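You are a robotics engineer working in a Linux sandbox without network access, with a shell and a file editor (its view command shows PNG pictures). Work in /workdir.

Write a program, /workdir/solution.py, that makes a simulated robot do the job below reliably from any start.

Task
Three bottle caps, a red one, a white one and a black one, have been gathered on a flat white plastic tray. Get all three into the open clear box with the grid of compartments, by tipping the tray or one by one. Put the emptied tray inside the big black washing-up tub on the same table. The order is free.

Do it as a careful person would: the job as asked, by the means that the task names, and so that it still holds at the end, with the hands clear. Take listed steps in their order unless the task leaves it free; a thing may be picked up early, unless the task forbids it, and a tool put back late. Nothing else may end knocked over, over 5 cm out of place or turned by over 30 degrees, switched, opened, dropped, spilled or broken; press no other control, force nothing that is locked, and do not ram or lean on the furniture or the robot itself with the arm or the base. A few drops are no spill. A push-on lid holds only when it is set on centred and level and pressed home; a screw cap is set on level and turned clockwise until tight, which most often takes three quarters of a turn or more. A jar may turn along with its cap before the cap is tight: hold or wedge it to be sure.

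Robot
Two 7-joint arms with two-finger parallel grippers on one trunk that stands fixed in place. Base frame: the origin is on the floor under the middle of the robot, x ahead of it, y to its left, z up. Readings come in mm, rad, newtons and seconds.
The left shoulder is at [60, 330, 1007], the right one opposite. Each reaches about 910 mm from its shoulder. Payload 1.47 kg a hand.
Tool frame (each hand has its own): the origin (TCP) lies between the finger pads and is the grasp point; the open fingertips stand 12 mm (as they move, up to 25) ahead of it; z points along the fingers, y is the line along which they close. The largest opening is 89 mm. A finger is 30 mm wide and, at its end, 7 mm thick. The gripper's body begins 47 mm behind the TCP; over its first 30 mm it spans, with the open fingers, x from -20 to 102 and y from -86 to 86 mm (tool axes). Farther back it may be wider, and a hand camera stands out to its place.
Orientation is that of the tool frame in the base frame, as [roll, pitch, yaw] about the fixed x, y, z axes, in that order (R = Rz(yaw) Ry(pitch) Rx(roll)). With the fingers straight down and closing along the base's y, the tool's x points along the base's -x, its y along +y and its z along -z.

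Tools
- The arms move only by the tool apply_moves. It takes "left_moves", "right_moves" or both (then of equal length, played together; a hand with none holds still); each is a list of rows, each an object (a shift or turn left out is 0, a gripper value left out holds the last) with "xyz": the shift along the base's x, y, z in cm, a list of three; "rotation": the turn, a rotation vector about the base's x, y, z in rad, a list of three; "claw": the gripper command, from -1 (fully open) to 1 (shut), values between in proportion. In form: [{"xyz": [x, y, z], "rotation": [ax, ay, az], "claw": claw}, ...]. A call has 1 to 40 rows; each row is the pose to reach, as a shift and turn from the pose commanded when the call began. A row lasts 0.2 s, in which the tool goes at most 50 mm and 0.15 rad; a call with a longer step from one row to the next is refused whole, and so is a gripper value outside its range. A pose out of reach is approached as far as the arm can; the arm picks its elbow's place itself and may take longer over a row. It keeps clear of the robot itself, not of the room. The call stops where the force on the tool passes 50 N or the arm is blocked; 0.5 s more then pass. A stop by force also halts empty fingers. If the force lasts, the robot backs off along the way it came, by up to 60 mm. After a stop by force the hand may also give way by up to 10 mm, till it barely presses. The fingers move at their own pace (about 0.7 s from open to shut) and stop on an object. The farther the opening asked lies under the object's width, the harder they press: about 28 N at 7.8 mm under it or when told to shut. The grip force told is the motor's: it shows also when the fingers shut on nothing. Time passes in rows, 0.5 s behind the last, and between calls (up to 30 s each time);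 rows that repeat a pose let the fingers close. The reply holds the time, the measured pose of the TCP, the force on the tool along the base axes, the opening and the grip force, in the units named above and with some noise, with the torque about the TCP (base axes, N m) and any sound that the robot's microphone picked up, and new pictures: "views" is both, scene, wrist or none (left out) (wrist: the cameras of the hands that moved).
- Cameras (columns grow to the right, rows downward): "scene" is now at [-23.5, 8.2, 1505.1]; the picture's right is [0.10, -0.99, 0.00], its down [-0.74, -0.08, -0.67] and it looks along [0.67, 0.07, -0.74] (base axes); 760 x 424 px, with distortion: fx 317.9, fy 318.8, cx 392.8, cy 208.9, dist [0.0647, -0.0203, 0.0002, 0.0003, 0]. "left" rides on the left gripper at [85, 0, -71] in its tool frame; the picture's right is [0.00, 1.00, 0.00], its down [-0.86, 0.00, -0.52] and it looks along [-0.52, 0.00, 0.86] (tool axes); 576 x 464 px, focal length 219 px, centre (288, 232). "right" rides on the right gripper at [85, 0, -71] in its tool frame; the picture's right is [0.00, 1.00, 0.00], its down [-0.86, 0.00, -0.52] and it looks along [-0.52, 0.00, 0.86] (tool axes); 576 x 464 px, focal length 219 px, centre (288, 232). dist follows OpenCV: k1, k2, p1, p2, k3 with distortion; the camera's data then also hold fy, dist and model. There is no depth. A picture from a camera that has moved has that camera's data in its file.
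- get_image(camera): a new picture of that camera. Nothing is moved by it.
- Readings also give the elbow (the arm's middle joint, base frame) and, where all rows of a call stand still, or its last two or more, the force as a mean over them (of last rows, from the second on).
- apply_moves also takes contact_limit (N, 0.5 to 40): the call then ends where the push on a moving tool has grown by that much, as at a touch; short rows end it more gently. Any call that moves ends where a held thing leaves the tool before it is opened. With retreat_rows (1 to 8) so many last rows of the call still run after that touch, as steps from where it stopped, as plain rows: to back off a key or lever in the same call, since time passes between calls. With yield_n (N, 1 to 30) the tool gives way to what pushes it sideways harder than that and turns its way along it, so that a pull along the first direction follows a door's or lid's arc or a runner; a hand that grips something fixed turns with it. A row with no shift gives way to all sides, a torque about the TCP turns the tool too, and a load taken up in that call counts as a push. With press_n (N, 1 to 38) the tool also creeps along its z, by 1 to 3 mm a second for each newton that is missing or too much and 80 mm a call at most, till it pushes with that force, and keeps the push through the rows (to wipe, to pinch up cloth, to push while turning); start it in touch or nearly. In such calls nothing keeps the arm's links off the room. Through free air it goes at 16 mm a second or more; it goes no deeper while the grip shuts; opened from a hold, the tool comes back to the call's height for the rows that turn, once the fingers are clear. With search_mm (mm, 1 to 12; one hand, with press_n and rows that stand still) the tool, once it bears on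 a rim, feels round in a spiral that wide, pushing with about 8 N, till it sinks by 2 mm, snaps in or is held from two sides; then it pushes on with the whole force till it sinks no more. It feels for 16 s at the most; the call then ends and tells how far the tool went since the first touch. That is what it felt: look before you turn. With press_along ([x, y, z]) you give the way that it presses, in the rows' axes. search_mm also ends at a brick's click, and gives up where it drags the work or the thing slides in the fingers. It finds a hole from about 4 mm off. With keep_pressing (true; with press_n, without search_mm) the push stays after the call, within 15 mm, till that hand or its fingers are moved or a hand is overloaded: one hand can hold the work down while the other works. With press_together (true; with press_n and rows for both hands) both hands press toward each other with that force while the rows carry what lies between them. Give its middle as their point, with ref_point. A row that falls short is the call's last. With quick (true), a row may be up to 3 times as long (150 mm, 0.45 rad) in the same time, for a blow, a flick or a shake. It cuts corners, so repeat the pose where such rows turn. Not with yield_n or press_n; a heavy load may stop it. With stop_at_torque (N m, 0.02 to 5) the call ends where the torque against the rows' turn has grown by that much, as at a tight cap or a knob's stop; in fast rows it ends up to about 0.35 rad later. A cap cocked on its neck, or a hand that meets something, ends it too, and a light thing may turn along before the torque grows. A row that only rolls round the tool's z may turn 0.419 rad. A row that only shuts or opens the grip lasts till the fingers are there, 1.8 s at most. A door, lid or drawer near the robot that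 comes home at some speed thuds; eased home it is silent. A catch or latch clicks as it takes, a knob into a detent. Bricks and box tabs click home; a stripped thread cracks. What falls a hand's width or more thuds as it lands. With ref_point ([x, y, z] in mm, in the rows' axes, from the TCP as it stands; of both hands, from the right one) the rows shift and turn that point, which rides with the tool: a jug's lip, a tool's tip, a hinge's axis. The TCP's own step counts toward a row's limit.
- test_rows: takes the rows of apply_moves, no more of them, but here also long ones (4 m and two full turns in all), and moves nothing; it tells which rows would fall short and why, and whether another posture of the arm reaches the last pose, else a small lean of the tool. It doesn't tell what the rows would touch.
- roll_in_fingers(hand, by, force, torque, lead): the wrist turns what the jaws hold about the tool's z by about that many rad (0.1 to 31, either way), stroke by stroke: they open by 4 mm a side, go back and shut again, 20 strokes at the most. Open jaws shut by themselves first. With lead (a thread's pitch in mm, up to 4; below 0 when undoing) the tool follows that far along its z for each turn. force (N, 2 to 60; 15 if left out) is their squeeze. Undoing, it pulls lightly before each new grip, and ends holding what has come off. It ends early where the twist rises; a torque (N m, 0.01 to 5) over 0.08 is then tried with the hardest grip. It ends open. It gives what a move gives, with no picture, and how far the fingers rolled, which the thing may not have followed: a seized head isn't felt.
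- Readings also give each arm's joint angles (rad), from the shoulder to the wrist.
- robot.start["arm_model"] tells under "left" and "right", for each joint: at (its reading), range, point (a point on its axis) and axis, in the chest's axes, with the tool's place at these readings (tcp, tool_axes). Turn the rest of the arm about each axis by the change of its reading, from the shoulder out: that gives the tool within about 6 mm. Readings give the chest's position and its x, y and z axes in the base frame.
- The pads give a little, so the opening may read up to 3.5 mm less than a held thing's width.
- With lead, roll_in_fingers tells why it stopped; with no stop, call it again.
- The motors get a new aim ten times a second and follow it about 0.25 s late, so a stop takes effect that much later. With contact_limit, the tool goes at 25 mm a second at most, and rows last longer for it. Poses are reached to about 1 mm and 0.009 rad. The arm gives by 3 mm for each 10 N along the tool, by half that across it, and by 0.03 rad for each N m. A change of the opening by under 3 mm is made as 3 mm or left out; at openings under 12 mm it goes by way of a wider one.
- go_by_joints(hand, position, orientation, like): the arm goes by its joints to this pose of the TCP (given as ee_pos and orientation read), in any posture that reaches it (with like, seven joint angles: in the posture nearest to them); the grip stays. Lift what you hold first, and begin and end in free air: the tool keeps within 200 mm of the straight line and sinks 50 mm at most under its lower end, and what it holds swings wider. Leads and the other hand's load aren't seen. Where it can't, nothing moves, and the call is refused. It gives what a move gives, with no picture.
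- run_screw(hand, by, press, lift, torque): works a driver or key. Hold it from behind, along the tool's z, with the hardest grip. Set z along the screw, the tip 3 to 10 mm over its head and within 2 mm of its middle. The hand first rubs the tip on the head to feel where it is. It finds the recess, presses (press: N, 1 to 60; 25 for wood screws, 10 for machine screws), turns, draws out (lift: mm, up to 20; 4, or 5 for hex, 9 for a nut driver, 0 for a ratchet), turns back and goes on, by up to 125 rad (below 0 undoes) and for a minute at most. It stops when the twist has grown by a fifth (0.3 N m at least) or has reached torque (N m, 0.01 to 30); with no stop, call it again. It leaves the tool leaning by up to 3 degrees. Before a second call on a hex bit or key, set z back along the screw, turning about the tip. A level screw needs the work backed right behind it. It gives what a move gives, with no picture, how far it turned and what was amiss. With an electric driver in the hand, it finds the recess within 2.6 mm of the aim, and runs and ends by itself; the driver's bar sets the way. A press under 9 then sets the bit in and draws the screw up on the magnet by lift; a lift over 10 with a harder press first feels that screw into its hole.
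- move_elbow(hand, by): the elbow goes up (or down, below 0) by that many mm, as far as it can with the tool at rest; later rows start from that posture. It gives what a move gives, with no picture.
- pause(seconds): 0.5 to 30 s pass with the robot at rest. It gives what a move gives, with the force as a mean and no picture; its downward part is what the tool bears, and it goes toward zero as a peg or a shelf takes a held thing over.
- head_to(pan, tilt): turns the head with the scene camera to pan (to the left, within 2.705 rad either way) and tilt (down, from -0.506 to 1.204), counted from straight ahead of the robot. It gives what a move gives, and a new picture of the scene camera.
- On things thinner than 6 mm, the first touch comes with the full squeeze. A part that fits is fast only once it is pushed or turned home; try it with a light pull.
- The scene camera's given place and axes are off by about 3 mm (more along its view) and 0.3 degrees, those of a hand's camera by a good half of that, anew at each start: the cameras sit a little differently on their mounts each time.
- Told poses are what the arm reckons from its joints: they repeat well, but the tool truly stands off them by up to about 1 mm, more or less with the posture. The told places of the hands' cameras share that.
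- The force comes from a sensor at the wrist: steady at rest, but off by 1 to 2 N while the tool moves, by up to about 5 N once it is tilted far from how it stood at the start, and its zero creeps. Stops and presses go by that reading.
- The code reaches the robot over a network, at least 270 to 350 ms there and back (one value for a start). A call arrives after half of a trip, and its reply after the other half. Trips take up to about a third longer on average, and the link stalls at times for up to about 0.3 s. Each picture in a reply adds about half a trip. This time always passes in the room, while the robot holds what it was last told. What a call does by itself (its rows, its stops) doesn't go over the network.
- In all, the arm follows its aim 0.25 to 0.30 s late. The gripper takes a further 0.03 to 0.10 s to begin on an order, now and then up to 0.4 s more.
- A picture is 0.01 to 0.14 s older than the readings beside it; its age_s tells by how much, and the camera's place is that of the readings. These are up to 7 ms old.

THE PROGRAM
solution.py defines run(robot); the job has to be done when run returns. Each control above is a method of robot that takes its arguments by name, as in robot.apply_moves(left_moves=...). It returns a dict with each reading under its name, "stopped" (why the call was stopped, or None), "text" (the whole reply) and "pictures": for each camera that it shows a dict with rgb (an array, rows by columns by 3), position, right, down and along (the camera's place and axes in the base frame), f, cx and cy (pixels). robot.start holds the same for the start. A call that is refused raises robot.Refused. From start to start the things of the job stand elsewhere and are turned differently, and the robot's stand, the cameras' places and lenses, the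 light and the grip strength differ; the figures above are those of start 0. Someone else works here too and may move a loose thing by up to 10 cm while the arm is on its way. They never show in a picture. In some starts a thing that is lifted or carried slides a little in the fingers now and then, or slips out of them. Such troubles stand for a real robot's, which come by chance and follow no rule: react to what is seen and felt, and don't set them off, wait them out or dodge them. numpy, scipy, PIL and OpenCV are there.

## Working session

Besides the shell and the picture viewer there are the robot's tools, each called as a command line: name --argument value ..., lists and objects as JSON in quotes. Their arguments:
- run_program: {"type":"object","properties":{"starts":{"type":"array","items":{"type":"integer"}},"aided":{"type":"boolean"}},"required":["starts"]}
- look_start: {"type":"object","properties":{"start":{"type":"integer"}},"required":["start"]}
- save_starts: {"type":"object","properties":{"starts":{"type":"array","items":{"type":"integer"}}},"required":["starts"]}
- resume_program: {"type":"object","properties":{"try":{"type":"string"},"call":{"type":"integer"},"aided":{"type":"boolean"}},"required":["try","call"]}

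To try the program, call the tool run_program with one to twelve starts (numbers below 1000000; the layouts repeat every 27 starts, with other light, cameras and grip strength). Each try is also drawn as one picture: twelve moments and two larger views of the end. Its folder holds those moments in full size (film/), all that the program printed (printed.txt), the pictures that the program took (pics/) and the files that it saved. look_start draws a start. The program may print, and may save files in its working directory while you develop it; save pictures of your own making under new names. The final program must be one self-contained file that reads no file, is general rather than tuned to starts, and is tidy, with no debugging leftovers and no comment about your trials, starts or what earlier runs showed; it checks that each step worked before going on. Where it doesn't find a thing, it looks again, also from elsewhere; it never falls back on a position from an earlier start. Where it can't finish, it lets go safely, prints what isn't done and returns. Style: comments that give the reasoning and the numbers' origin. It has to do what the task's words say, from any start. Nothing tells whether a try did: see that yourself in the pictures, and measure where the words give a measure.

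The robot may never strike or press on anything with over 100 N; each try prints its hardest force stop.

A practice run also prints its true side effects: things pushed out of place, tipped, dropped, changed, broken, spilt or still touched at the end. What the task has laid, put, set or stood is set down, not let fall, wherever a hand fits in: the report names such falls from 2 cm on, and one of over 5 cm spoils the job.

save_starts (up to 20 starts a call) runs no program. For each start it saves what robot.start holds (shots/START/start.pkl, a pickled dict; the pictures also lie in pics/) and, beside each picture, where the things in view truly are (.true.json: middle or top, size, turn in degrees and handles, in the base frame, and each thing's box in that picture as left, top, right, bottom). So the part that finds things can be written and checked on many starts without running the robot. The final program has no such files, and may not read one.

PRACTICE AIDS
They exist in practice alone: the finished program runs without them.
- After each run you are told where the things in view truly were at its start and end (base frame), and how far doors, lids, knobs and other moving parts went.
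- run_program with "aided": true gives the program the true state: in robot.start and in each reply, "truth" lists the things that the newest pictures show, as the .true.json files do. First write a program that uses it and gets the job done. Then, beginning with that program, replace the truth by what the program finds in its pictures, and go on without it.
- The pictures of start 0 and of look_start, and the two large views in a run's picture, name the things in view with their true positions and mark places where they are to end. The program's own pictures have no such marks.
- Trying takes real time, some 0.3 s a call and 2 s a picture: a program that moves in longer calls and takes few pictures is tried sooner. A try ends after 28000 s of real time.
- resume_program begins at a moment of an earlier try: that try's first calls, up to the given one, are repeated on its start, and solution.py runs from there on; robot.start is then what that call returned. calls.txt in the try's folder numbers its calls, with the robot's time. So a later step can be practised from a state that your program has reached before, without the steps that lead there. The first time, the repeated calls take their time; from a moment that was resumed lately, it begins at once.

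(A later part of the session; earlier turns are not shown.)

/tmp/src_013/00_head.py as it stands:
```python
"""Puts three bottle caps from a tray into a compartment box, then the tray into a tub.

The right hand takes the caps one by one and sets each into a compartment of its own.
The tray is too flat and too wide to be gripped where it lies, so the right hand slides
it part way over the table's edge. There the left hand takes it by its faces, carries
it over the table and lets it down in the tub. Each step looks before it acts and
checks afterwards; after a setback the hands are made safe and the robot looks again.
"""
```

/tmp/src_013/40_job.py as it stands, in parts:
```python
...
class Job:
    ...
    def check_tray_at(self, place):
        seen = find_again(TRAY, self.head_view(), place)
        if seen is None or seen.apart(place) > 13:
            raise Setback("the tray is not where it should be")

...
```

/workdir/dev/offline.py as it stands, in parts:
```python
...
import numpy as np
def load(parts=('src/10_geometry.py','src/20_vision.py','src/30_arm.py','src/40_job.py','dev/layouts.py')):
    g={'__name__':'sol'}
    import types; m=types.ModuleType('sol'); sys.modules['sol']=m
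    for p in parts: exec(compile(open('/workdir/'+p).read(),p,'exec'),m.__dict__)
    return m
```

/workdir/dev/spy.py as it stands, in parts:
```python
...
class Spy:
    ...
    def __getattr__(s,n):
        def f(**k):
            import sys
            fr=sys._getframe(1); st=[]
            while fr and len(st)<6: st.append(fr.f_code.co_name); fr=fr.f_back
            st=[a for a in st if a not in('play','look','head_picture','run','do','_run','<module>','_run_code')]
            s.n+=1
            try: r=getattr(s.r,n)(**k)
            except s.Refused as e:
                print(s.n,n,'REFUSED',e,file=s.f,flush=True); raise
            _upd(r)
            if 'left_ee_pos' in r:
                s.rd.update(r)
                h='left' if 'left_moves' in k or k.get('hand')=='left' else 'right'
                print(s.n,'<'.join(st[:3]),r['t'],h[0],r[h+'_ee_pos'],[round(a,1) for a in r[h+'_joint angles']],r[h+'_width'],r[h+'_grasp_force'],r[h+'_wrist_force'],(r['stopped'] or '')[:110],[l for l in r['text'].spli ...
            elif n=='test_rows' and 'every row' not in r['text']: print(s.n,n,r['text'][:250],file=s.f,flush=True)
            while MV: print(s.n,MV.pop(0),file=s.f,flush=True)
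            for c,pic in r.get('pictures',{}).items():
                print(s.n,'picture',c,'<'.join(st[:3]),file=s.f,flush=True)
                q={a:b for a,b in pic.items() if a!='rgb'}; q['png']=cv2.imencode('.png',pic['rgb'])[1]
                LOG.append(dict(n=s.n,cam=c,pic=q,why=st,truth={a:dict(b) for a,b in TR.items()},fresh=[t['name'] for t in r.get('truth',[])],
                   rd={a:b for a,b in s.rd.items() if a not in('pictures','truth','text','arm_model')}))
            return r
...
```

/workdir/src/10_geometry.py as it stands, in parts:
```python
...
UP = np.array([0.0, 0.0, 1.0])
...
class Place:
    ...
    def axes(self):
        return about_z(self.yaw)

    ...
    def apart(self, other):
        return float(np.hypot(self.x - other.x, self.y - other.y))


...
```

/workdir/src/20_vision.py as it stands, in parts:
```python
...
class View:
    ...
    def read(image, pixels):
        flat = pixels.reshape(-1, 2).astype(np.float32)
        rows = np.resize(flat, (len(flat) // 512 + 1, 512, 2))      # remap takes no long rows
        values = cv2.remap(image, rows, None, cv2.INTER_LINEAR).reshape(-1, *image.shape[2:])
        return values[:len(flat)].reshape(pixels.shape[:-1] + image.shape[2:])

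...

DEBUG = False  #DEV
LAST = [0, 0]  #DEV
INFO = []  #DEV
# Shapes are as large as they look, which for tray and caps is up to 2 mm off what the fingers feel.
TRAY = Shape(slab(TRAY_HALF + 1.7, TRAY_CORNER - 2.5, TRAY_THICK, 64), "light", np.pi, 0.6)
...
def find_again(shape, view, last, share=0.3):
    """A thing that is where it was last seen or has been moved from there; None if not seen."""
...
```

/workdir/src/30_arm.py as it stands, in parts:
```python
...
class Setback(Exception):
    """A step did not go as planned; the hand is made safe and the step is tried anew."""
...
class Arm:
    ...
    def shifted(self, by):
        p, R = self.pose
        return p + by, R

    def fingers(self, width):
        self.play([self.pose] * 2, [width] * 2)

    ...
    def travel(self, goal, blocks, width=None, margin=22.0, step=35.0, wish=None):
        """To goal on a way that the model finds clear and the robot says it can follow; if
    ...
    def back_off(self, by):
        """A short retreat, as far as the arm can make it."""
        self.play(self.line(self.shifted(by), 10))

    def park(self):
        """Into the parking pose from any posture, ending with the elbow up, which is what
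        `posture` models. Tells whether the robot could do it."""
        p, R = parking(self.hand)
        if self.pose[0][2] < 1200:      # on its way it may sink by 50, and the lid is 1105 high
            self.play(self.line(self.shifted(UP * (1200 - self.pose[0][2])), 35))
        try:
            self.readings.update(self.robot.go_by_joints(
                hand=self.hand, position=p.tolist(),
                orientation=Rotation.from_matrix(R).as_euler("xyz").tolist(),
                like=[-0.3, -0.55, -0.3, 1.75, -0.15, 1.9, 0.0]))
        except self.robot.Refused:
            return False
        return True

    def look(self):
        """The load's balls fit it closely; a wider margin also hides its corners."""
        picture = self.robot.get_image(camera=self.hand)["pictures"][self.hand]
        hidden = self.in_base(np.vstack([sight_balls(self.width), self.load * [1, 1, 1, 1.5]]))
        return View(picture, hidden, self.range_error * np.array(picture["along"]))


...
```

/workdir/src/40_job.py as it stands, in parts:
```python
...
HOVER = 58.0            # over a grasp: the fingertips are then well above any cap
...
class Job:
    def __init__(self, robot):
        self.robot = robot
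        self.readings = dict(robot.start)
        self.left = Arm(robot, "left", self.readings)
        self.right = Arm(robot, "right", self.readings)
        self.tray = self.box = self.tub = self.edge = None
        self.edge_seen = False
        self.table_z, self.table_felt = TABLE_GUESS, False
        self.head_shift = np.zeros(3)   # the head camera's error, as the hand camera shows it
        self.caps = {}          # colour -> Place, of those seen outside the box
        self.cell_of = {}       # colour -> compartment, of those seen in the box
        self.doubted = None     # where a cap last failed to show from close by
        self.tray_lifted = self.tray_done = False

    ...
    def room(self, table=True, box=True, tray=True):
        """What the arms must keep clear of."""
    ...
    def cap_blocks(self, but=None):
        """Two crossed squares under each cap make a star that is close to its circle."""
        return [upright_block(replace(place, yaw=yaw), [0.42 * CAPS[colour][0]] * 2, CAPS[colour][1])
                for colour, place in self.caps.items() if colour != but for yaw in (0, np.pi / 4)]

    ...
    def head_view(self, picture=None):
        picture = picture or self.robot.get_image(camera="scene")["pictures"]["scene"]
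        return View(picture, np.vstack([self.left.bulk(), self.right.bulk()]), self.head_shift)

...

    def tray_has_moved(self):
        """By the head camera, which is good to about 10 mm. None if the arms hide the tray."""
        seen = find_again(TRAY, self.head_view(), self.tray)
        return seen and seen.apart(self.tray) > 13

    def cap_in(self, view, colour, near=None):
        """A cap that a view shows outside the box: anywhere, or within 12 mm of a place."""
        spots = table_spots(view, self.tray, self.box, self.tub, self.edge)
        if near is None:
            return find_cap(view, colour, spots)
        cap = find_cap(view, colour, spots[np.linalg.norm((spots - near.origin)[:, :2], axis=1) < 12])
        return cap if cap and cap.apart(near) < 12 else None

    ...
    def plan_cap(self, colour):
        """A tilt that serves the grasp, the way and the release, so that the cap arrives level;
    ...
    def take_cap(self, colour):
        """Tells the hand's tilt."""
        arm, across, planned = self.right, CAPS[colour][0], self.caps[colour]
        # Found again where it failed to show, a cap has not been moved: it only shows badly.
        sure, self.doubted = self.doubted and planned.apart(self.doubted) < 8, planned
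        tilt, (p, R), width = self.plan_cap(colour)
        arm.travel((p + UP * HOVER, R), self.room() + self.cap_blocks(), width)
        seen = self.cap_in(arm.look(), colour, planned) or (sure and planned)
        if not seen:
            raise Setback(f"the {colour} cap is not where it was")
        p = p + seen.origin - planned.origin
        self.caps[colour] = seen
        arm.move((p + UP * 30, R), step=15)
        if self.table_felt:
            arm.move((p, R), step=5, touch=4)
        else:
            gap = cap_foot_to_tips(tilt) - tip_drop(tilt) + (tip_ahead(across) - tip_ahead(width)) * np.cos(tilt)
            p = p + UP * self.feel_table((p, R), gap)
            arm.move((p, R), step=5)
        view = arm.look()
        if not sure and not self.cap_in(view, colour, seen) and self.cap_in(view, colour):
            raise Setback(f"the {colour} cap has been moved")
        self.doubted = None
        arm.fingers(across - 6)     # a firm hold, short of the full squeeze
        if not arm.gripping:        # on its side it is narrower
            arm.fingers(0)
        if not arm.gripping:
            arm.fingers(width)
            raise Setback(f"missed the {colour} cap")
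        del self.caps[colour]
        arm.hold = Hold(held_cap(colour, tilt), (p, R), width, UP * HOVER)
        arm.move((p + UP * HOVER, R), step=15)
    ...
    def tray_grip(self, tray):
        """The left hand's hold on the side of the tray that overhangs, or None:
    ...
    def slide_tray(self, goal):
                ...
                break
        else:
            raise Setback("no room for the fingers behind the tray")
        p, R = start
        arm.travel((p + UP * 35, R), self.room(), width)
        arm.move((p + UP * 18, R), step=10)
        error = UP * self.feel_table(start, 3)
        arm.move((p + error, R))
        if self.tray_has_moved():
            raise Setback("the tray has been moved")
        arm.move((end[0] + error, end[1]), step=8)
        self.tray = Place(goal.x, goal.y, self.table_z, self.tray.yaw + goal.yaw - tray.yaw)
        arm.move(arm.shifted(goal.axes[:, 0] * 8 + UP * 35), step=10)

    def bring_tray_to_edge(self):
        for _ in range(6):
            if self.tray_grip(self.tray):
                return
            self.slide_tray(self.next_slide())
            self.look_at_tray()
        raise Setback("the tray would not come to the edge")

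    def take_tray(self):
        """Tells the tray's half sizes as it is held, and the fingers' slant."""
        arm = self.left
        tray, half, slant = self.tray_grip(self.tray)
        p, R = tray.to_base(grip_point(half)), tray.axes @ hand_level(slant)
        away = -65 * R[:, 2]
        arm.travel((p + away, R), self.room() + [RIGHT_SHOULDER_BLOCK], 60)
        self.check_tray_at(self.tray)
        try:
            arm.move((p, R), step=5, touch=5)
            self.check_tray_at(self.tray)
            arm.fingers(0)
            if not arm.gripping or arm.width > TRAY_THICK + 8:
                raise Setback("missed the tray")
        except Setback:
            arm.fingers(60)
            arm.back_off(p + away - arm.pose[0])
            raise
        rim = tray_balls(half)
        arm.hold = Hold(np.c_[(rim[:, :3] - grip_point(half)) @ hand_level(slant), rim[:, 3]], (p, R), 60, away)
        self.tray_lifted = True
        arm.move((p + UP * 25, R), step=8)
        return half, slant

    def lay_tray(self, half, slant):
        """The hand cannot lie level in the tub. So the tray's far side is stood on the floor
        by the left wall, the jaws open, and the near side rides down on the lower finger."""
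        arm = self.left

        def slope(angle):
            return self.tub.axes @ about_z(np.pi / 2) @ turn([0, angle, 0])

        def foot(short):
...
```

View /tmp/o.png

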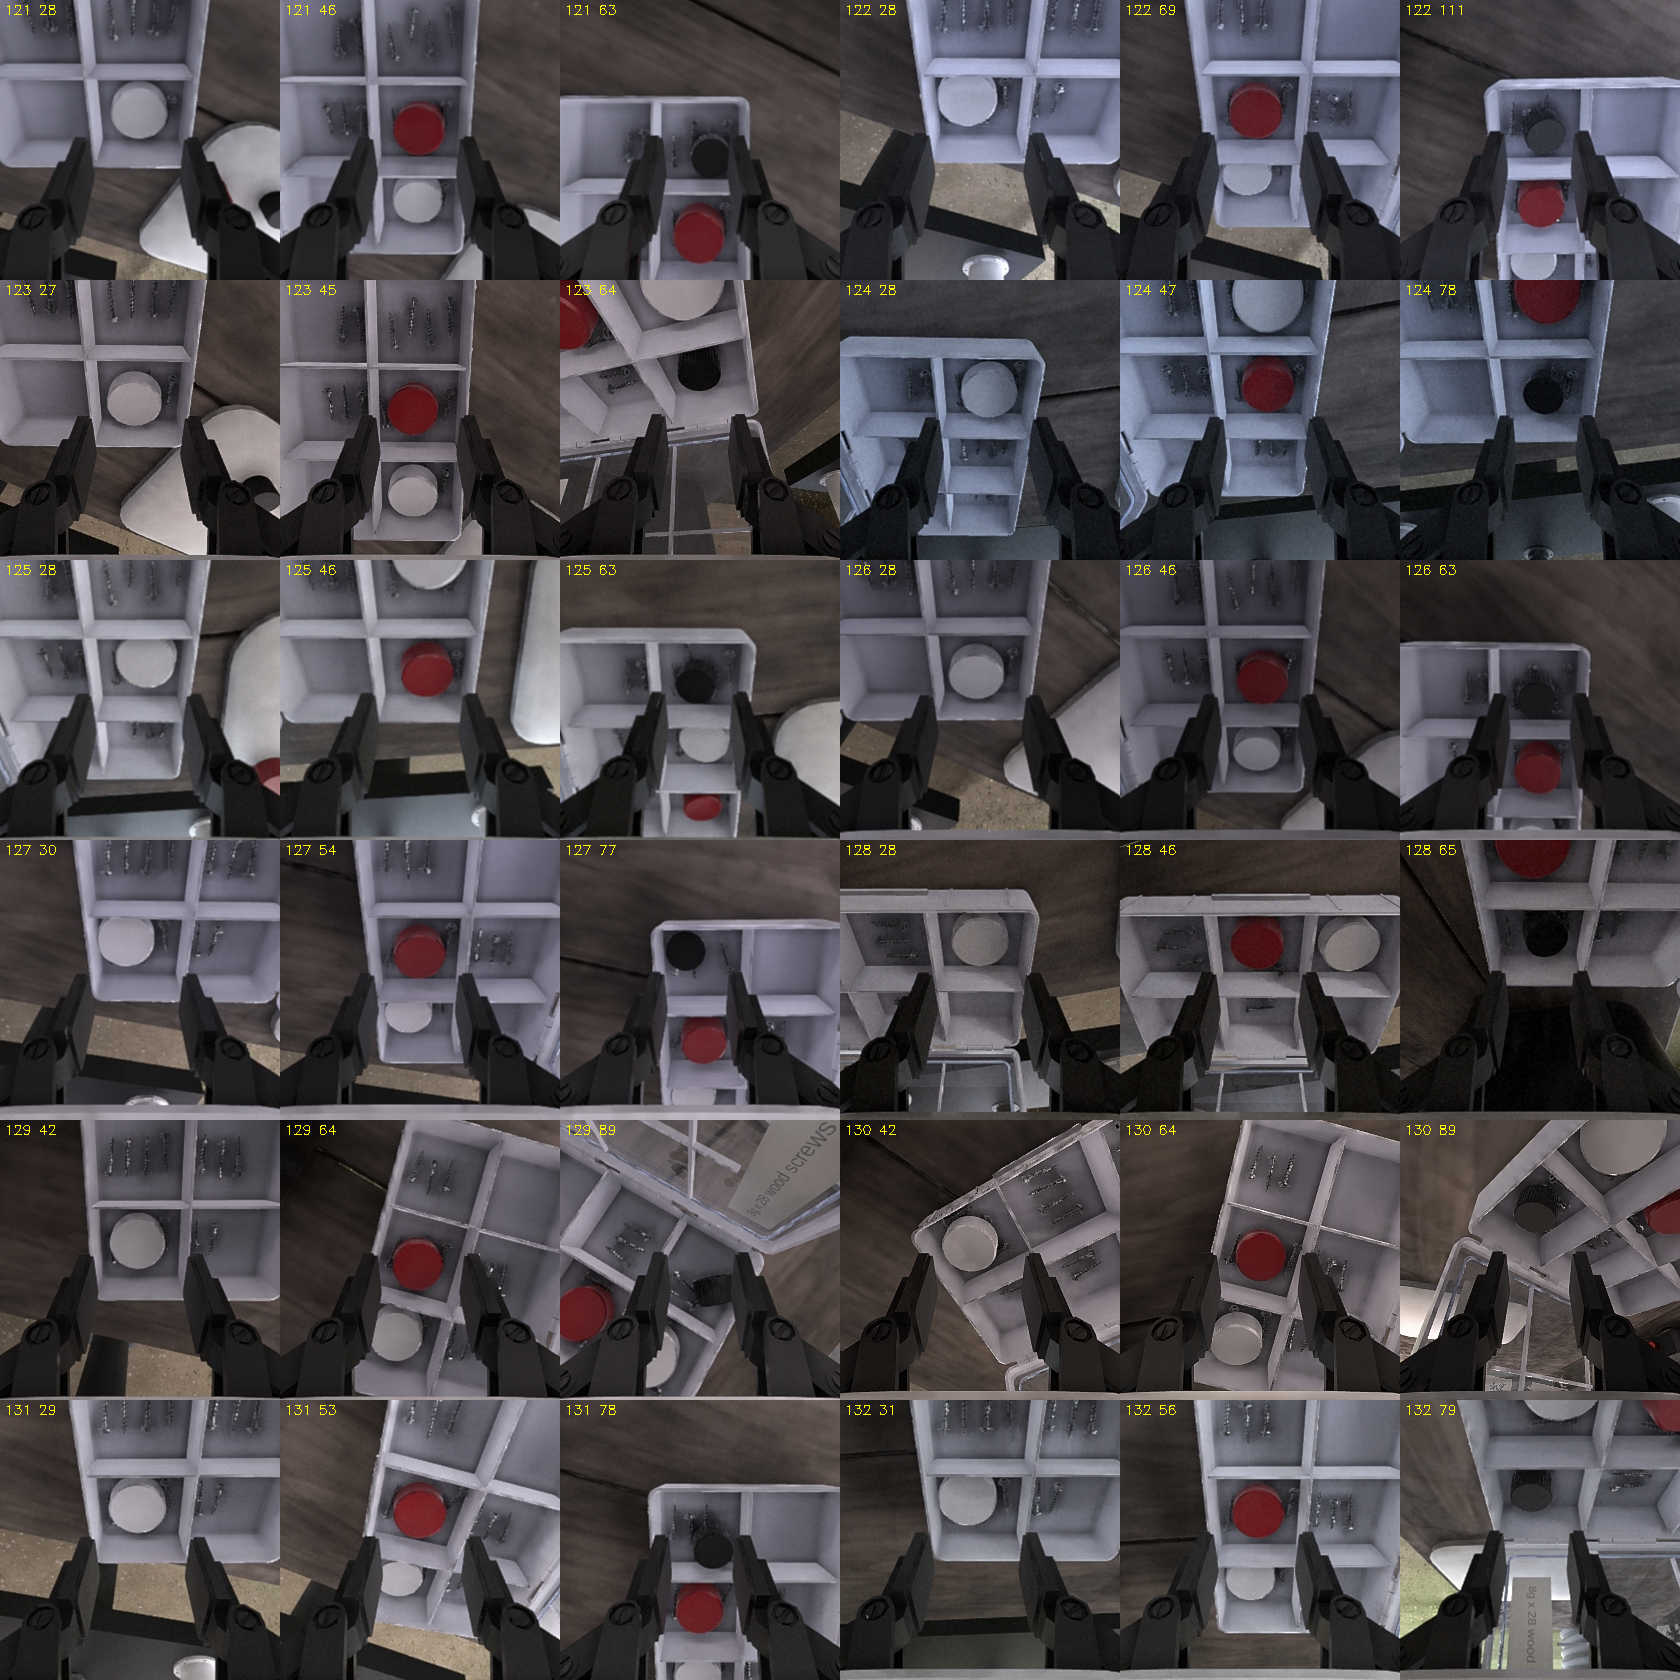

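```bash
cd /workdir && python3 - <<'E'
p='src/40_job.py'; s=open(p).read()
old=s[s.index("    def tray_has_moved"):s.index("    def cap_in(self")]
s=s.replace(old,'''    def check_tray(self, may_be_hidden=False):
        """That it has stayed put, by the head camera, which is good to about 10 mm."""
        seen = find_again(TRAY, self.head_view(), self.tray)
        if DEBUG2: print('check', seen and round(seen.apart(self.tray), 1), np.round(LAST[:2], 2))  #DEV
        if not (seen.apart(self.tray) < 13 if seen else may_be_hidden):
            self.doubt("the tray", self.tray)

    def doubt(self, name, place):
        """A setback for a thing that fails to show at its place. But if it has been found there
        again after such a setback, it has not been moved: it only shows badly."""
        if name not in self.doubted or place.apart(self.doubted[name]) > 8:
            self.doubted[name] = place
            raise Setback(f"{name} is not where it was")

''')
s=s.replace('''        if self.tray_has_moved():
            raise Setback("the tray has been moved")
''','''        self.check_tray(may_be_hidden=True)
''')
s=s.replace("self.check_tray_at(self.tray)","self.check_tray()")
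s=s.replace("        self.doubted = None     # where a cap last failed to show from close by\n","        self.doubted = {}       # name -> Place at which a thing failed to show\n")
old=s[s.index("        # Found again where it failed to show"):s.index("        p = p + seen.origin - planned.origin")]
s=s.replace(old,'''        tilt, (p, R), width = self.plan_cap(colour)
        arm.travel((p + UP * HOVER, R), self.room() + self.cap_blocks(), width)
        seen = self.cap_in(arm.look(), colour, planned)
        if not seen:
            self.doubt(f"the {colour} cap", planned)
            seen = planned
''')
s=s.replace('''        if not sure and not self.cap_in(view, colour, seen) and self.cap_in(view, colour):
            raise Setback(f"the {colour} cap has been moved")
        self.doubted = None
''','''        if not self.cap_in(view, colour, seen) and self.cap_in(view, colour):
            self.doubt(f"the {colour} cap", planned)
''')
open(p,'w').write(s)
p='src/20_vision.py'; s=open(p).read()
s=s.replace("DEBUG = False  #DEV\n","DEBUG = False  #DEV\nDEBUG2 = True  #DEV\n")
open(p,'w').write(s)
E
cat > dev/faults.py <<'E'


# ---- development only: fault injection by falsifying the program's beliefs
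def _faults(job_cls):
    def once(name, when, act):
        old=getattr(job_cls,name)
        def new(self,*a,**k):
            if name not in self.__dict__.setdefault('_done',set()) and when(self,*a):
                self._done.add(name); act(self,*a)
            return old(self,*a,**k)
        setattr(job_cls,name,new)
    def rng(self,k): return np.random.default_rng(int(abs(self.robot.start['left_ee_pos'][0])*10+abs(self.robot.start['pictures']['scene']['position'][0])*1000)+k)
    def box(self,*a):
        r=rng(self,0); d=self.box.axes@[r.uniform(-60,60),-r.uniform(20,50),0]
        print('FAULT box',d.round()); self.box=replace(self.box.shifted(d),yaw=self.box.yaw+r.uniform(-.15,.15))
    def tub(self,*a):
        r=rng(self,1); d=np.r_[r.uniform(-60,30),r.uniform(-30,50),0]; print('FAULT tub',d.round()); self.tub=self.tub.shifted(d)
    def tray(self,*a):
        r=rng(self,2); d=np.r_[r.uniform(-40,60),r.uniform(-70,0),0]; print('FAULT tray',d.round()); self.tray=self.tray.shifted(d)
    def tray2(self,*a):
        r=rng(self,3); d=self.edge.axes@np.r_[0,r.choice([-1,1])*r.uniform(20,50),0]; t=self.tray; self.tray=t.shifted(d)
        if not self.tray_grip(self.tray): self.tray=t.shifted(-d)
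        if not self.tray_grip(self.tray): self.tray=t
        print('FAULT tray at edge',d.round())
    def slip(self,*a):
        print('FAULT tray let slip'); self.left.fingers(50); self.left.back_off(self.left.hold.away); self.left.fingers(0)
    once('put_cap',lambda s,*a:rng(s,5).random()<.7,box)
    once('lay_tray',lambda s,*a:True,lambda s,*a:(slip if rng(s,4).random()<.4 else tub)(s))
    once('bring_tray_to_edge',lambda s,*a:rng(s,6).random()<.6,tray)
    once('take_tray',lambda s,*a:rng(s,7).random()<.6,tray2)
_faults(Job)
E
cat > build.sh <<'E'
#!/bin/bash
# build.sh spy|faults|final
cd /workdir
if [ "$1" = final ]; then cat src/00_head.py src/10_geometry.py src/20_vision.py src/30_arm.py src/40_job.py | grep -v '#DEV$' > solution.py
else cat src/00_head.py src/10_geometry.py src/20_vision.py src/30_arm.py src/40_job.py dev/spy.py > solution.py; fi
[ "$1" = faults ] && cat dev/faults.py >> solution.py
python3 -m py_compile solution.py && wc -l solution.py
E
./build.sh faults; grep -n "doubt" solution.py
```

```text
1589 solution.py
917:        self.doubted = {}       # name -> Place at which a thing failed to show
1074:            self.doubt("the tray", self.tray)
1076:    def doubt(self, name, place):
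1079:        if name not in self.doubted or place.apart(self.doubted[name]) > 8:
1080:            self.doubted[name] = place
1209:            self.doubt(f"the {colour} cap", planned)
1222:            self.doubt(f"the {colour} cap", planned)
```

run_program --starts '[200,201,202,203,204,205,206,207]' --aided true

```text
start 200: the program ran to its end; ended at 2105 s after 1123 calls; force stops 0; side effects: screw box lid was changed; picture: runs/020_start200/film.png
truly, at the start (base frame, mm): bottle lid middle [508.0, -363.0, 902.0], turned 55.0 degrees; screw box middle [674.0, -194.0, 899.0], turned 98.0 degrees; small lid middle [569.0, -481.0, 900.0], turned 22.0 degrees; bottle cap middle [600.0, -420.0, 902.0], turned -90.0 degrees; box lid middle [560.0, -420.0, 886.0], turned -90.0 degrees; wash tub top [608.0, 187.0, 884.0], turned -91.0 degrees; screw box latch middle [583.0, -206.0, 1085.0], turned to 62.0 degrees (shut 0.0, open 100.0); screw box lid middle [585.0, -206.0, 991.0], turned to 96.0 degrees (shut 0.0, open 100.0); washing-up tub middle [608.0, 187.0, 947.0], turned -91.0 degrees
truly, at the end (base frame, mm): bottle lid middle [517.0, -345.0, 902.0], turned 60.0 degrees; screw box middle [675.0, -193.0, 899.0], turned 97.0 degrees; small lid middle [538.0, -393.0, 900.0], turned 31.0 degrees; bottle cap middle [601.0, -405.0, 902.0], turned -87.0 degrees; box lid middle [562.0, -420.0, 886.0], turned -90.0 degrees; wash tub top [608.0, 187.0, 884.0], turned -91.0 degrees; jar lid middle [505.0, 606.0, 928.0], turned -90.0 degrees; glass jar middle [555.0, 534.0, 928.0], turned -77.0 degrees; short jar middle [539.0, 606.0, 927.0], turned -90.0 degrees; drinking glass middle [534.0, 668.0, 938.0], turned -95.0 degrees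; small jar middle [599.0, 463.0, 936.0], turned -80.0 degrees; jar spatula middle [573.0, 438.0, 898.0], turned -66.0 degrees
truly, parts that move: screw box latch turns from 0 (shut) to 100 (open) degrees: 62 at the start, 62 to 62.7 on the way, 62 at the end; screw box lid turns from 0 (shut) to 100 (open) degrees: 96 at the start, -0 to 96 on the way, -0 at the end; left stove knob turns from 0 (shut) to 160 (open) degrees: 0 at the start, 0 to 0 on the way, 0 at the end; igniter button slides from 0 (shut) to 5 (open) mm: -0 at the start, -0 to -0 on the way, -0 at the end; right stove knob turns from 0 (shut) to 160 (open) degrees: 0 at the start, 0 to 0 on the way, 0 at the end; left wind shield turns from 0 (shut) to 100 (open) degrees: 92 at the start, 92 to 92 on the way, 92 at the end
the white cap did not go in
the white cap did not go in
the white cap did not go in
the white cap did not go in
the red cap did not go in
the red cap did not go in
the red cap did not go in
the red cap did not go in
the black cap did not go in
the black cap did not go in
the black cap did not go in
the black cap did not go in
the white cap did not go in
the white cap did not go in
the white cap did not go in
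the white cap did not go in
the red cap did not go in
the red cap did not go in
the red cap did not go in
the red cap did not go in
the black cap did not go in
the black cap did not go in
the black cap did not go in
the black cap did not go in
the white cap did not go in
the white cap did not go in
the white cap did not go in
the white cap did not go in
the right hand did not get there (stopped in row 8 (right hand): the force on the tool changed by as much as was asked; the commanded pose now lies on the row's line, as far along as the tool got)
the red cap did not go in
the red cap did not go in
the red cap did not go in
the black cap did not go in
the black cap did not go in
the black cap did not go in
the black cap did not go in
a cap is still on the tray and would fall off it
NOT DONE: the white cap was not seen in the box; the red cap was not seen in the box; the black cap was not seen in the box; the tray was not seen lying in the tub
cpu 337

start 201: the program ran to its end; ended at 261 s after 131 calls; force stops 0; side effects: none; picture: runs/020_start201/film.png
truly, at the start (base frame, mm): bottle lid middle [638.0, -329.0, 902.0], turned -104.0 degrees; screw box middle [745.0, -121.0, 899.0], turned -123.0 degrees; small lid middle [640.0, -431.0, 900.0], turned 54.0 degrees; bottle cap middle [750.0, -370.0, 902.0], turned -90.0 degrees; box lid middle [710.0, -370.0, 886.0], turned -90.0 degrees
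truly, at the end (base frame, mm): bottle lid middle [714.0, -102.0, 896.0], turned -49.0 degrees; screw box middle [744.0, -120.0, 899.0], turned -124.0 degrees; small lid middle [676.0, -156.0, 894.0], turned 118.0 degrees; bottle cap middle [754.0, -40.0, 897.0], turned -68.0 degrees; box lid middle [754.0, 268.0, 890.0], turned 0.0 degrees; wash tub top [758.0, 238.0, 884.0], turned -91.0 degrees
truly, parts that move: screw box latch turns from 0 (shut) to 100 (open) degrees: 62 at the start, 62 to 62 on the way, 62 at the end; screw box lid turns from 0 (shut) to 100 (open) degrees: 96 at the start, 96 to 96.2 on the way, 96.2 at the end; left stove knob turns from 0 (shut) to 160 (open) degrees: 0 at the start, 0 to 0 on the way, 0 at the end; right stove knob turns from 0 (shut) to 160 (open) degrees: 0 at the start, 0 to 0 on the way, 0 at the end
FAULT box [-18.  40.   0.]
FAULT tray [ 57. -47.   0.]
no room for the fingers behind the tray
check 0.5 [0.99 0.95]
check 0.0 [0.99 0.92]
check 1.0 [0.98 0.85]
FAULT tub [24. 20.  0.]
Done: the caps are in the box, the tray is in the tub.
cpu 35

start 202: the program ran to its end; ended at 316 s after 160 calls; force stops 0; side effects: none; picture: runs/020_start202/film.png
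truly, at the start (base frame, mm): bottle lid middle [681.0, -350.0, 902.0], turned 138.0 degrees; screw box middle [779.0, -191.0, 899.0], turned 27.0 degrees; small lid middle [627.0, -486.0, 900.0], turned 147.0 degrees; bottle cap middle [700.0, -420.0, 902.0], turned -90.0 degrees; box lid middle [660.0, -420.0, 886.0], turned -90.0 degrees; wash tub top [708.0, 187.0, 884.0], turned -91.0 degrees; screw box latch middle [738.0, -109.0, 1085.0], turned to 62.0 degrees (shut 0.0, open 100.0); screw box lid middle [738.0, -110.0, 991.0], turned to 96.0 degrees (shut 0.0, open 100.0); washing-up tub middle [708.0, 187.0, 947.0], turned -91.0 degrees
truly, at the end (base frame, mm): bottle lid middle [800.0, -224.0, 895.0], turned 146.0 degrees; screw box middle [779.0, -191.0, 899.0], turned 27.0 degrees; small lid middle [727.0, -253.0, 893.0], turned -168.0 degrees; bottle cap middle [854.0, -187.0, 898.0], turned -41.0 degrees; box lid middle [704.0, 224.0, 890.0], turned 1.0 degrees; wash tub top [705.0, 193.0, 884.0], turned -91.0 degrees; jar lid middle [605.0, 606.0, 928.0], turned -90.0 degrees
truly, parts that move: screw box latch turns from 0 (shut) to 100 (open) degrees: 62 at the start, 62 to 62 on the way, 62 at the end; screw box lid turns from 0 (shut) to 100 (open) degrees: 96 at the start, 96 to 96 on the way, 96 at the end; left stove knob turns from 0 (shut) to 160 (open) degrees: 0 at the start, 0 to 0 on the way, 0 at the end; igniter button slides from 0 (shut) to 5 (open) mm: -0 at the start, -0 to -0 on the way, -0 at the end; right stove knob turns from 0 (shut) to 160 (open) degrees: 0 at the start, 0 to 0 on the way, 0 at the end; left wind shield turns from 0 (shut) to 100 (open) degrees: 92 at the start, 92 to 92 on the way, 92 at the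 end
FAULT box [ 43. -27.   0.]
no compartment is in reach
the right hand did not get there (stopped in row 5 (right hand): the held thing left the tool; the commanded pose is now the measured one)
FAULT tray [  6. -49.   0.]
check 51.4 [0.98 1.  ]
the tray is not where it was
check 1.1 [0.99 0.97]
check 1.8 [0.98 0.92]
check 1.8 [0.99 0.83]
FAULT tub [-11.  37.   0.]
Done: the caps are in the box, the tray is in the tub.
cpu 42

start 203: the program ran to its end; ended at 395 s after 173 calls; force stops 0; side effects: none; picture: runs/020_start203/film.png
truly, at the start (base frame, mm): bottle lid middle [679.0, -248.0, 902.0], turned 121.0 degrees; screw box middle [677.0, -64.0, 899.0], turned -155.0 degrees; small lid middle [656.0, -387.0, 900.0], turned 109.0 degrees; bottle cap middle [700.0, -320.0, 902.0], turned -90.0 degrees; box lid middle [660.0, -320.0, 886.0], turned -90.0 degrees; screw box latch middle [716.0, -147.0, 1085.0], turned to 62.0 degrees (shut 0.0, open 100.0); screw box lid middle [715.0, -146.0, 991.0], turned to 96.0 degrees (shut 0.0, open 100.0); washing-up tub middle [708.0, 287.0, 947.0], turned -91.0 degrees
truly, at the end (base frame, mm): bottle lid middle [588.0, -68.0, 896.0], turned 173.0 degrees; screw box middle [677.0, -64.0, 899.0], turned -155.0 degrees; small lid middle [660.0, -31.0, 892.0], turned 147.0 degrees; bottle cap middle [723.0, -12.0, 896.0], turned -64.0 degrees; box lid middle [708.0, 321.0, 890.0], turned 2.0 degrees; wash tub top [709.0, 288.0, 884.0], turned -91.0 degrees
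truly, parts that move: screw box latch turns from 0 (shut) to 100 (open) degrees: 62 at the start, 62 to 62 on the way, 62 at the end; screw box lid turns from 0 (shut) to 100 (open) degrees: 96 at the start, 96 to 96.2 on the way, 96.2 at the end; left stove knob turns from 0 (shut) to 160 (open) degrees: 0 at the start, 0 to 0 on the way, 0 at the end; igniter button slides from 0 (shut) to 5 (open) mm: -0 at the start, -0 to -0 on the way, -0 at the end; right stove knob turns from 0 (shut) to 160 (open) degrees: 0 at the start, 0 to 0 on the way, 0 at the end
the white cap is not where it was
FAULT box [-3. 24.  0.]
FAULT tray [ 36. -38.   0.]
check 53.0 [0.94 1.  ]
the tray is not where it was
check 0.0 [0.93 0.94]
FAULT tray at edge [-0. 20.  0.]
check 19.5 [0.99 0.93]
the tray is not where it was
check 0.5 [0.99 0.94]
check 0.7 [0.98 0.87]
FAULT tub [-25.  19.   0.]
Done: the caps are in the box, the tray is in the tub.
cpu 79

start 204: the program ran to its end; ended at 270 s after 134 calls; force stops 0; side effects: none; picture: runs/020_start204/film.png
truly, at the start (base frame, mm): bottle lid middle [718.0, -391.0, 902.0], turned -139.0 degrees; screw box middle [763.0, -90.0, 899.0], turned 34.0 degrees; small lid middle [611.0, -380.0, 900.0], turned -88.0 degrees; bottle cap middle [700.0, -320.0, 902.0], turned -90.0 degrees; box lid middle [660.0, -320.0, 886.0], turned -90.0 degrees; screw box latch middle [712.0, -14.0, 1085.0], turned to 62.0 degrees (shut 0.0, open 100.0)
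truly, at the end (base frame, mm): bottle lid middle [771.0, -118.0, 896.0], turned -109.0 degrees; screw box middle [757.0, -93.0, 899.0], turned 29.0 degrees; small lid middle [710.0, -161.0, 892.0], turned -31.0 degrees; bottle cap middle [830.0, -92.0, 902.0], turned -34.0 degrees; box lid middle [710.0, 321.0, 890.0], turned 2.0 degrees; wash tub top [710.0, 289.0, 884.0], turned -91.0 degrees
truly, parts that move: screw box latch turns from 0 (shut) to 100 (open) degrees: 62 at the start, 61.9 to 62 on the way, 61.9 at the end; screw box lid turns from 0 (shut) to 100 (open) degrees: 96 at the start, 94.3 to 96.1 on the way, 94.3 at the end; left stove knob turns from 0 (shut) to 160 (open) degrees: 0 at the start, 0 to 0 on the way, 0 at the end; igniter button slides from 0 (shut) to 5 (open) mm: -0 at the start, -0 to -0 on the way, -0 at the end; right stove knob turns from 0 (shut) to 160 (open) degrees: 0 at the start, 0 to 0 on the way, 0 at the end; left wind shield turns from 0 (shut) to 100 (open) degrees: 92 at the start, 92 to 92 on the way, 92 at the end
FAULT box [-26. -68.   0.]
the white cap is not seen in its compartment
FAULT tray [-35. -38.   0.]
something is under the fingers
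check 0.7 [0.99 0.96]
check 1.4 [0.98 0.92]
check 1.6 [0.98 0.88]
FAULT tub [ 6. 40.  0.]
Done: the caps are in the box, the tray is in the tub.
cpu 37

start 205: the program ran to its end; ended at 310 s after 148 calls; force stops 0; side effects: none; picture: runs/020_start205/film.png
truly, at the start (base frame, mm): bottle lid middle [509.0, -417.0, 902.0], turned 135.0 degrees; screw box middle [615.0, -91.0, 899.0], turned -9.0 degrees; small lid middle [606.0, -303.0, 900.0], turned -44.0 degrees; bottle cap middle [600.0, -370.0, 902.0], turned -90.0 degrees; box lid middle [560.0, -370.0, 886.0], turned -90.0 degrees; wash tub top [608.0, 237.0, 884.0], turned -91.0 degrees; screw box latch middle [629.0, -1.0, 1085.0], turned to 62.0 degrees (shut 0.0, open 100.0); screw box lid middle [629.0, -2.0, 991.0], turned to 96.0 degrees (shut 0.0, open 100.0); washing-up tub middle [608.0, 237.0, 947.0], turned -91.0 degrees
truly, at the end (base frame, mm): bottle lid middle [610.0, -126.0, 895.0], turned 126.0 degrees; screw box middle [614.0, -93.0, 899.0], turned -9.0 degrees; small lid middle [687.0, -138.0, 895.0], turned -100.0 degrees; bottle cap middle [544.0, -110.0, 896.0], turned -90.0 degrees; box lid middle [602.0, 269.0, 890.0], turned -8.0 degrees; wash tub top [611.0, 241.0, 884.0], turned -91.0 degrees; jar lid middle [505.0, 656.0, 928.0], turned -90.0 degrees; glass jar middle [555.0, 584.0, 928.0], turned -77.0 degrees; small jar middle [599.0, 513.0, 936.0], turned -80.0 degrees; short jar middle [539.0, 656.0, 927.0], turned -90.0 degrees; jar spatula middle [573.0, 488.0, 898.0], turned -66.0 degrees; drinking glass middle [534.0, 718.0, 938.0], turned -95.0 degrees
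truly, parts that move: screw box latch turns from 0 (shut) to 100 (open) degrees: 62 at the start, 62 to 62 on the way, 62 at the end; screw box lid turns from 0 (shut) to 100 (open) degrees: 96 at the start, 96 to 96.2 on the way, 96.2 at the end; left stove knob turns from 0 (shut) to 160 (open) degrees: 0 at the start, 0 to 0 on the way, 0 at the end; igniter button slides from 0 (shut) to 5 (open) mm: -0 at the start, -0 to -0 on the way, -0 at the end; right stove knob turns from 0 (shut) to 160 (open) degrees: 0 at the start, 0 to 0 on the way, 0 at the end
FAULT box [-18. -37.   0.]
FAULT tray [ -3. -61.   0.]
check 60.8 [0.99 0.98]
the tray is not where it was
check 1.0 [0.99 1.  ]
FAULT tray at edge [ 0. 34.  0.]
check 34.5 [0.98 0.94]
the tray is not where it was
check 0.0 [0.98 0.94]
check 0.0 [0.91 0.9 ]
FAULT tray let slip
Done: the caps are in the box, the tray is in the tub.
cpu 46

start 206: the program ran to its end; ended at 246 s after 123 calls; force stops 0; side effects: none; picture: runs/020_start206/film.png
truly, at the start (base frame, mm): bottle lid middle [539.0, -329.0, 902.0], turned 41.0 degrees; screw box middle [688.0, -167.0, 899.0], turned -7.0 degrees; small lid middle [594.0, -433.0, 900.0], turned -97.0 degrees; bottle cap middle [650.0, -370.0, 902.0], turned -90.0 degrees; box lid middle [610.0, -370.0, 886.0], turned -90.0 degrees; wash tub top [658.0, 237.0, 884.0], turned -91.0 degrees; screw box latch middle [698.0, -76.0, 1085.0], turned to 62.0 degrees (shut 0.0, open 100.0); screw box lid middle [698.0, -77.0, 991.0], turned to 96.0 degrees (shut 0.0, open 100.0); washing-up tub middle [658.0, 237.0, 947.0], turned -91.0 degrees; wood screw middle [610.0, -186.0, 887.0], turned 63.0 degrees; wood screw middle [616.0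, -202.0, 887.0], turned 105.0 degrees; wood screw middle [606.0, -214.0, 887.0], turned 60.0 degrees
truly, at the end (base frame, mm): bottle lid middle [612.0, -180.0, 898.0], turned 25.0 degrees; screw box middle [688.0, -167.0, 899.0], turned -6.0 degrees; small lid middle [687.0, -204.0, 894.0], turned -97.0 degrees; bottle cap middle [753.0, -207.0, 897.0], turned -78.0 degrees; box lid middle [652.0, 265.0, 890.0], turned 0.0 degrees; wash tub top [658.0, 237.0, 884.0], turned -91.0 degrees; jar lid middle [555.0, 656.0, 928.0], turned -90.0 degrees
truly, parts that move: screw box latch turns from 0 (shut) to 100 (open) degrees: 62 at the start, 62 to 62 on the way, 62 at the end; screw box lid turns from 0 (shut) to 100 (open) degrees: 96 at the start, 96 to 96.1 on the way, 96.1 at the end; left stove knob turns from 0 (shut) to 160 (open) degrees: 0 at the start, 0 to 0 on the way, 0 at the end; igniter button slides from 0 (shut) to 5 (open) mm: -0 at the start, -0 to -0 on the way, -0 at the end; right stove knob turns from 0 (shut) to 160 (open) degrees: 0 at the start, 0 to 0 on the way, 0 at the end
the white cap is not where it was
FAULT box [  3. -22.   0.]
check 0.7 [0.97 0.97]
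check 0.0 [0.96 0.94]
check 1.1 [0.89 0.89]
FAULT tub [-23.  44.   0.]
Done: the caps are in the box, the tray is in the tub.
cpu 32

start 207: the program ran to its end; ended at 310 s after 143 calls; force stops 0; side effects: none; picture: runs/020_start207/film.png
truly, at the start (base frame, mm): bottle lid middle [696.0, -444.0, 902.0], turned -78.0 degrees; screw box middle [710.0, -109.0, 899.0], turned 35.0 degrees; small lid middle [707.0, -305.0, 900.0], turned 154.0 degrees; bottle cap middle [700.0, -370.0, 902.0], turned -90.0 degrees; box lid middle [660.0, -370.0, 886.0], turned -90.0 degrees; screw box latch middle [658.0, -34.0, 1085.0], turned to 62.0 degrees (shut 0.0, open 100.0); screw box lid middle [659.0, -35.0, 991.0], turned to 96.0 degrees (shut 0.0, open 100.0)
truly, at the end (base frame, mm): bottle lid middle [733.0, -135.0, 896.0], turned -39.0 degrees; screw box middle [711.0, -110.0, 899.0], turned 35.0 degrees; small lid middle [672.0, -177.0, 893.0], turned 138.0 degrees; bottle cap middle [779.0, -95.0, 897.0], turned -42.0 degrees; box lid middle [700.0, 268.0, 890.0], turned 4.0 degrees; wash tub top [707.0, 238.0, 884.0], turned -91.0 degrees
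truly, parts that move: screw box latch turns from 0 (shut) to 100 (open) degrees: 62 at the start, 62 to 62 on the way, 62 at the end; screw box lid turns from 0 (shut) to 100 (open) degrees: 96 at the start, 96 to 96.1 on the way, 96.1 at the end; left stove knob turns from 0 (shut) to 160 (open) degrees: 0 at the start, 0 to 0 on the way, 0 at the end; igniter button slides from 0 (shut) to 5 (open) mm: -0 at the start, -0 to -0 on the way, -0 at the end; right stove knob turns from 0 (shut) to 160 (open) degrees: 0 at the start, 0 to 0 on the way, 0 at the end; left wind shield turns from 0 (shut) to 100 (open) degrees: 92 at the start, 92 to 92 on the way, 92 at the end
FAULT box [  1. -40.   0.]
FAULT tray [ -6. -54.   0.]
check 55.3 [0.99 1.  ]
the tray is not where it was
check 0.5 [0.98 0.95]
FAULT tray at edge [ 0. 35.  0.]
check 34.0 [0.99 0.94]
the tray is not where it was
check 0.5 [0.99 0.93]
check 0.5 [0.98 0.89]
FAULT tub [21. 15.  0.]
Done: the caps are in the box, the tray is in the tub.
cpu 48
```

```bash
cd /workdir && sed -n 1,50p runs/020_start200/log.txt | cut -c1-220
```

```text
1 park 3.7 l [289.9, 490.4, 1229.4] [-0.3, -0.5, -0.2, 1.7, -0.1, 1.9, 0.1] 88.8 0.1 [-0.1, 0.1, 0.0]  
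2 park 5.2 r [361.7, -429.8, 1200.3] [-1.2, -0.6, 0.5, 1.8, 0.3, 1.9, 2.5] 88.8 0.1 [0.2, -0.1, -0.2]  
3 park 8.9 r [289.7, -490.2, 1229.6] [-0.3, -0.5, -0.2, 1.7, -0.1, 1.9, 0.1] 88.8 0.1 [0.2, -0.2, 0.1]  
4 survey<move_caps 10.4 r [289.8, -490.1, 1229.8] [-0.3, -0.5, -0.2, 1.7, -0.1, 1.9, 0.1] 88.8 0.0 [-0.1, -0.3, -0.3]  
4 picture scene survey<move_caps
6 move<travel<look_down_at 22.4 r [480.7, -421.3, 1057.7] [-0.1, -0.4, -0.2, 2.3, 0.0, 1.0, -0.2] 88.8 0.0 [-0.4, 0.1, 0.2]  
7 picture right look_down_at<look_at_tray<survey
8 fingers<travel<take_cap 28.6 r [480.6, -421.4, 1057.4] [-0.1, -0.4, -0.2, 2.3, 0.0, 1.0, -0.2] 68.0 0.0 [-0.5, 0.4, -0.1]  
10 move<travel<take_cap 31.1 r [573.6, -478.0, 978.6] [-0.1, 0.2, -0.2, 1.7, 0.1, 1.2, -0.7] 68.0 0.0 [0.1, 0.2, 0.5]  
11 picture right take_cap<move_cap<move_caps
12 move<take_cap<move_cap 33.2 r [571.9, -479.7, 950.2] [-0.1, 0.2, -0.2, 1.8, 0.1, 1.1, -0.7] 68.0 0.0 [0.2, 0.3, 0.3]  
13 feel<feel_table<take_cap 38.7 r [572.1, -480.3, 910.0] [-0.1, 0.3, -0.2, 1.9, 0.1, 1.0, -0.7] 68.0 0.2 [-0.2, 0.1, 1.1] stopped in row 24 (right hand): the force on the tool changed by as much as was asked; the comman
14 move<take_cap<move_cap 40.2 r [572.0, -480.5, 920.4] [-0.1, 0.3, -0.2, 1.9, 0.1, 1.0, -0.7] 68.0 0.0 [0.1, 0.3, -0.1]  
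15 picture right take_cap<move_cap<move_caps
16 fingers<take_cap<move_cap 44.0 r [572.0, -480.5, 920.2] [-0.1, 0.3, -0.2, 1.9, 0.1, 1.0, -0.7] 45.6 20.4 [-0.2, 0.4, -0.4]  
17 move<take_cap<move_cap 45.9 r [572.6, -480.4, 977.6] [-0.1, 0.2, -0.2, 1.8, 0.1, 1.2, -0.7] 45.6 20.1 [-0.1, 0.3, 0.0]  
19 move<travel<carry 50.9 r [564.1, -294.3, 1046.2] [0.1, 0.1, -0.1, 1.8, 0.1, 1.3, -0.2] 45.6 20.6 [0.1, 0.1, -0.1]  
20 move<travel<carry 52.6 r [537.4, -243.5, 1032.8] [0.2, -0.0, -0.0, 1.9, -0.1, 1.2, -0.0] 45.6 20.6 [-0.3, 0.3, 0.2]  
21 move<travel<carry 54.5 r [547.9, -164.4, 1018.0] [0.3, 0.1, 0.1, 1.8, 0.0, 1.2, 0.1] 45.6 19.7 [-0.1, 0.4, -0.1]  
21 MOVED screw box [0. 1. 0.]
21 MOVED screw box latch [11.  2.  1.]
22 move<travel<carry 56.6 r [633.2, -122.2, 973.8] [0.3, 0.5, 0.1, 1.4, -0.0, 1.3, 0.3] 45.6 20.3 [0.3, 0.5, 0.2]  ['heard: thud']
22 MOVED screw box latch [ 171.   23. -169.]
23 picture right box_has_stayed<put_cap<new
24 move<put_cap<new 59.0 r [634.7, -125.0, 973.3] [0.3, 0.5, 0.1, 1.4, -0.0, 1.3, 0.2] 45.6 19.7 [0.0, 0.2, -0.2]  
25 feel<put_cap<new 61.5 r [634.7, -125.0, 956.0] [0.3, 0.5, 0.1, 1.4, -0.0, 1.2, 0.2] 45.6 20.5 [-0.2, 0.2, 0.9] stopped in row 8 (right hand): the force on the tool changed by as much as was asked; the commanded pose n
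26 back_off<move_cap<move_caps 63.2 r [634.7, -123.6, 985.8] [0.3, 0.5, 0.1, 1.3, -0.0, 1.3, 0.2] 45.6 20.2 [-0.1, 0.2, -0.4]  
28 move<travel<carry 66.4 r [567.7, -166.9, 1037.1] [0.3, 0.2, 0.1, 1.6, -0.0, 1.3, 0.1] 45.6 19.8 [-0.2, 0.3, -0.1]  
29 move<travel<carry 68.2 r [540.8, -219.2, 1043.9] [0.2, 0.0, 0.0, 1.8, -0.0, 1.3, 0.0] 45.6 19.6 [-0.1, 0.1, -0.3]  
30 move<travel<carry 69.9 r [542.5, -279.7, 1038.7] [0.1, 0.1, -0.0, 1.7, 0.0, 1.4, -0.2] 45.6 19.9 [-0.4, 0.2, 0.2]  
31 move<travel<carry 71.6 r [543.4, -339.6, 1024.1] [0.1, 0.1, -0.1, 1.7, 0.0, 1.4, -0.4] 45.6 20.0 [0.0, -0.1, 0.1]  
32 move<travel<carry 74.1 r [572.2, -479.9, 944.8] [-0.1, 0.2, -0.2, 1.8, 0.0, 1.1, -0.7] 45.6 19.7 [-0.3, 0.4, -0.3]  
33 feel<let_go<move_cap 77.2 r [572.4, -480.1, 920.3] [-0.1, 0.3, -0.2, 1.9, 0.1, 1.0, -0.7] 45.6 20.0 [-0.1, 0.4, 0.4] stopped in row 11 (right hand): the force on the tool changed by as much as was asked; the commanded
34 fingers<let_go<move_cap 78.7 r [572.4, -480.0, 920.3] [-0.1, 0.3, -0.2, 1.9, 0.1, 1.0, -0.7] 67.6 0.0 [-0.2, 0.1, 0.2]  
35 back_off<let_go<move_cap 81.0 r [572.5, -479.9, 978.4] [-0.1, 0.2, -0.2, 1.8, 0.0, 1.2, -0.7] 67.6 0.1 [0.0, 0.1, -0.2]  
37 move<travel<look_down_at 84.1 r [514.4, -463.0, 1027.3] [-0.1, -0.2, -0.2, 2.2, -0.1, 0.9, 0.0] 67.6 0.0 [-0.1, 0.4, -0.2]  
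38 fingers<travel<look_down_at 85.5 r [514.5, -463.1, 1026.2] [-0.1, -0.2, -0.2, 2.2, -0.1, 0.9, 0.0] 88.8 0.1 [-0.6, 0.6, -0.4]  
39 picture right look_down_at<search_cap<move_cap
40 fingers<travel<take_cap 92.6 r [514.5, -463.1, 1026.3] [-0.1, -0.2, -0.2, 2.2, -0.1, 0.9, 0.0] 67.6 0.0 [-0.3, 0.2, -0.2]  
42 move<travel<take_cap 95.3 r [573.2, -478.0, 977.9] [-0.1, 0.2, -0.2, 1.8, 0.0, 1.2, -0.6] 67.6 0.2 [-0.1, 0.2, -0.2]  
43 picture right take_cap<move_cap<move_caps
44 move<take_cap<move_cap 97.4 r [573.1, -481.4, 950.5] [-0.1, 0.2, -0.2, 1.8, 0.0, 1.1, -0.6] 67.6 0.0 [0.0, 0.6, 0.1]  
45 move<take_cap<move_cap 99.9 r [573.0, -479.5, 920.1] [-0.1, 0.3, -0.2, 1.9, 0.1, 1.0, -0.6] 67.6 0.0 [-0.2, 0.2, -0.1]  
46 picture right take_cap<move_cap<move_caps
47 fingers<take_cap<move_cap 103.5 r [573.0, -479.4, 920.1] [-0.1, 0.3, -0.2, 1.9, 0.1, 1.0, -0.6] 44.8 20.3 [-0.1, 0.3, 0.4]  
48 move<take_cap<move_cap 105.4 r [572.7, -479.9, 977.9] [-0.1, 0.2, -0.2, 1.8, 0.0, 1.2, -0.6] 44.8 20.7 [0.1, 0.1, -0.2]  
50 move<travel<carry 111.6 r [544.8, -298.8, 1056.2] [0.1, -0.0, -0.0, 1.8, 0.1, 1.3, -0.2] 44.8 20.2 [0.3, 0.1, -0.3]  
51 move<travel<carry 114.0 r [547.6, -167.6, 1018.0] [0.2, 0.1, 0.1, 1.8, -0.0, 1.2, 0.1] 44.8 19.8 [-0.2, 0.1, -0.1]  
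52 move<travel<carry 116.2 r [634.1, -123.6, 973.8] [0.3, 0.5, 0.1, 1.4, -0.1, 1.3, 0.2] 44.8 20.6 [0.1, 0.5, -0.3]  
53 picture right box_has_stayed<put_cap<new
```

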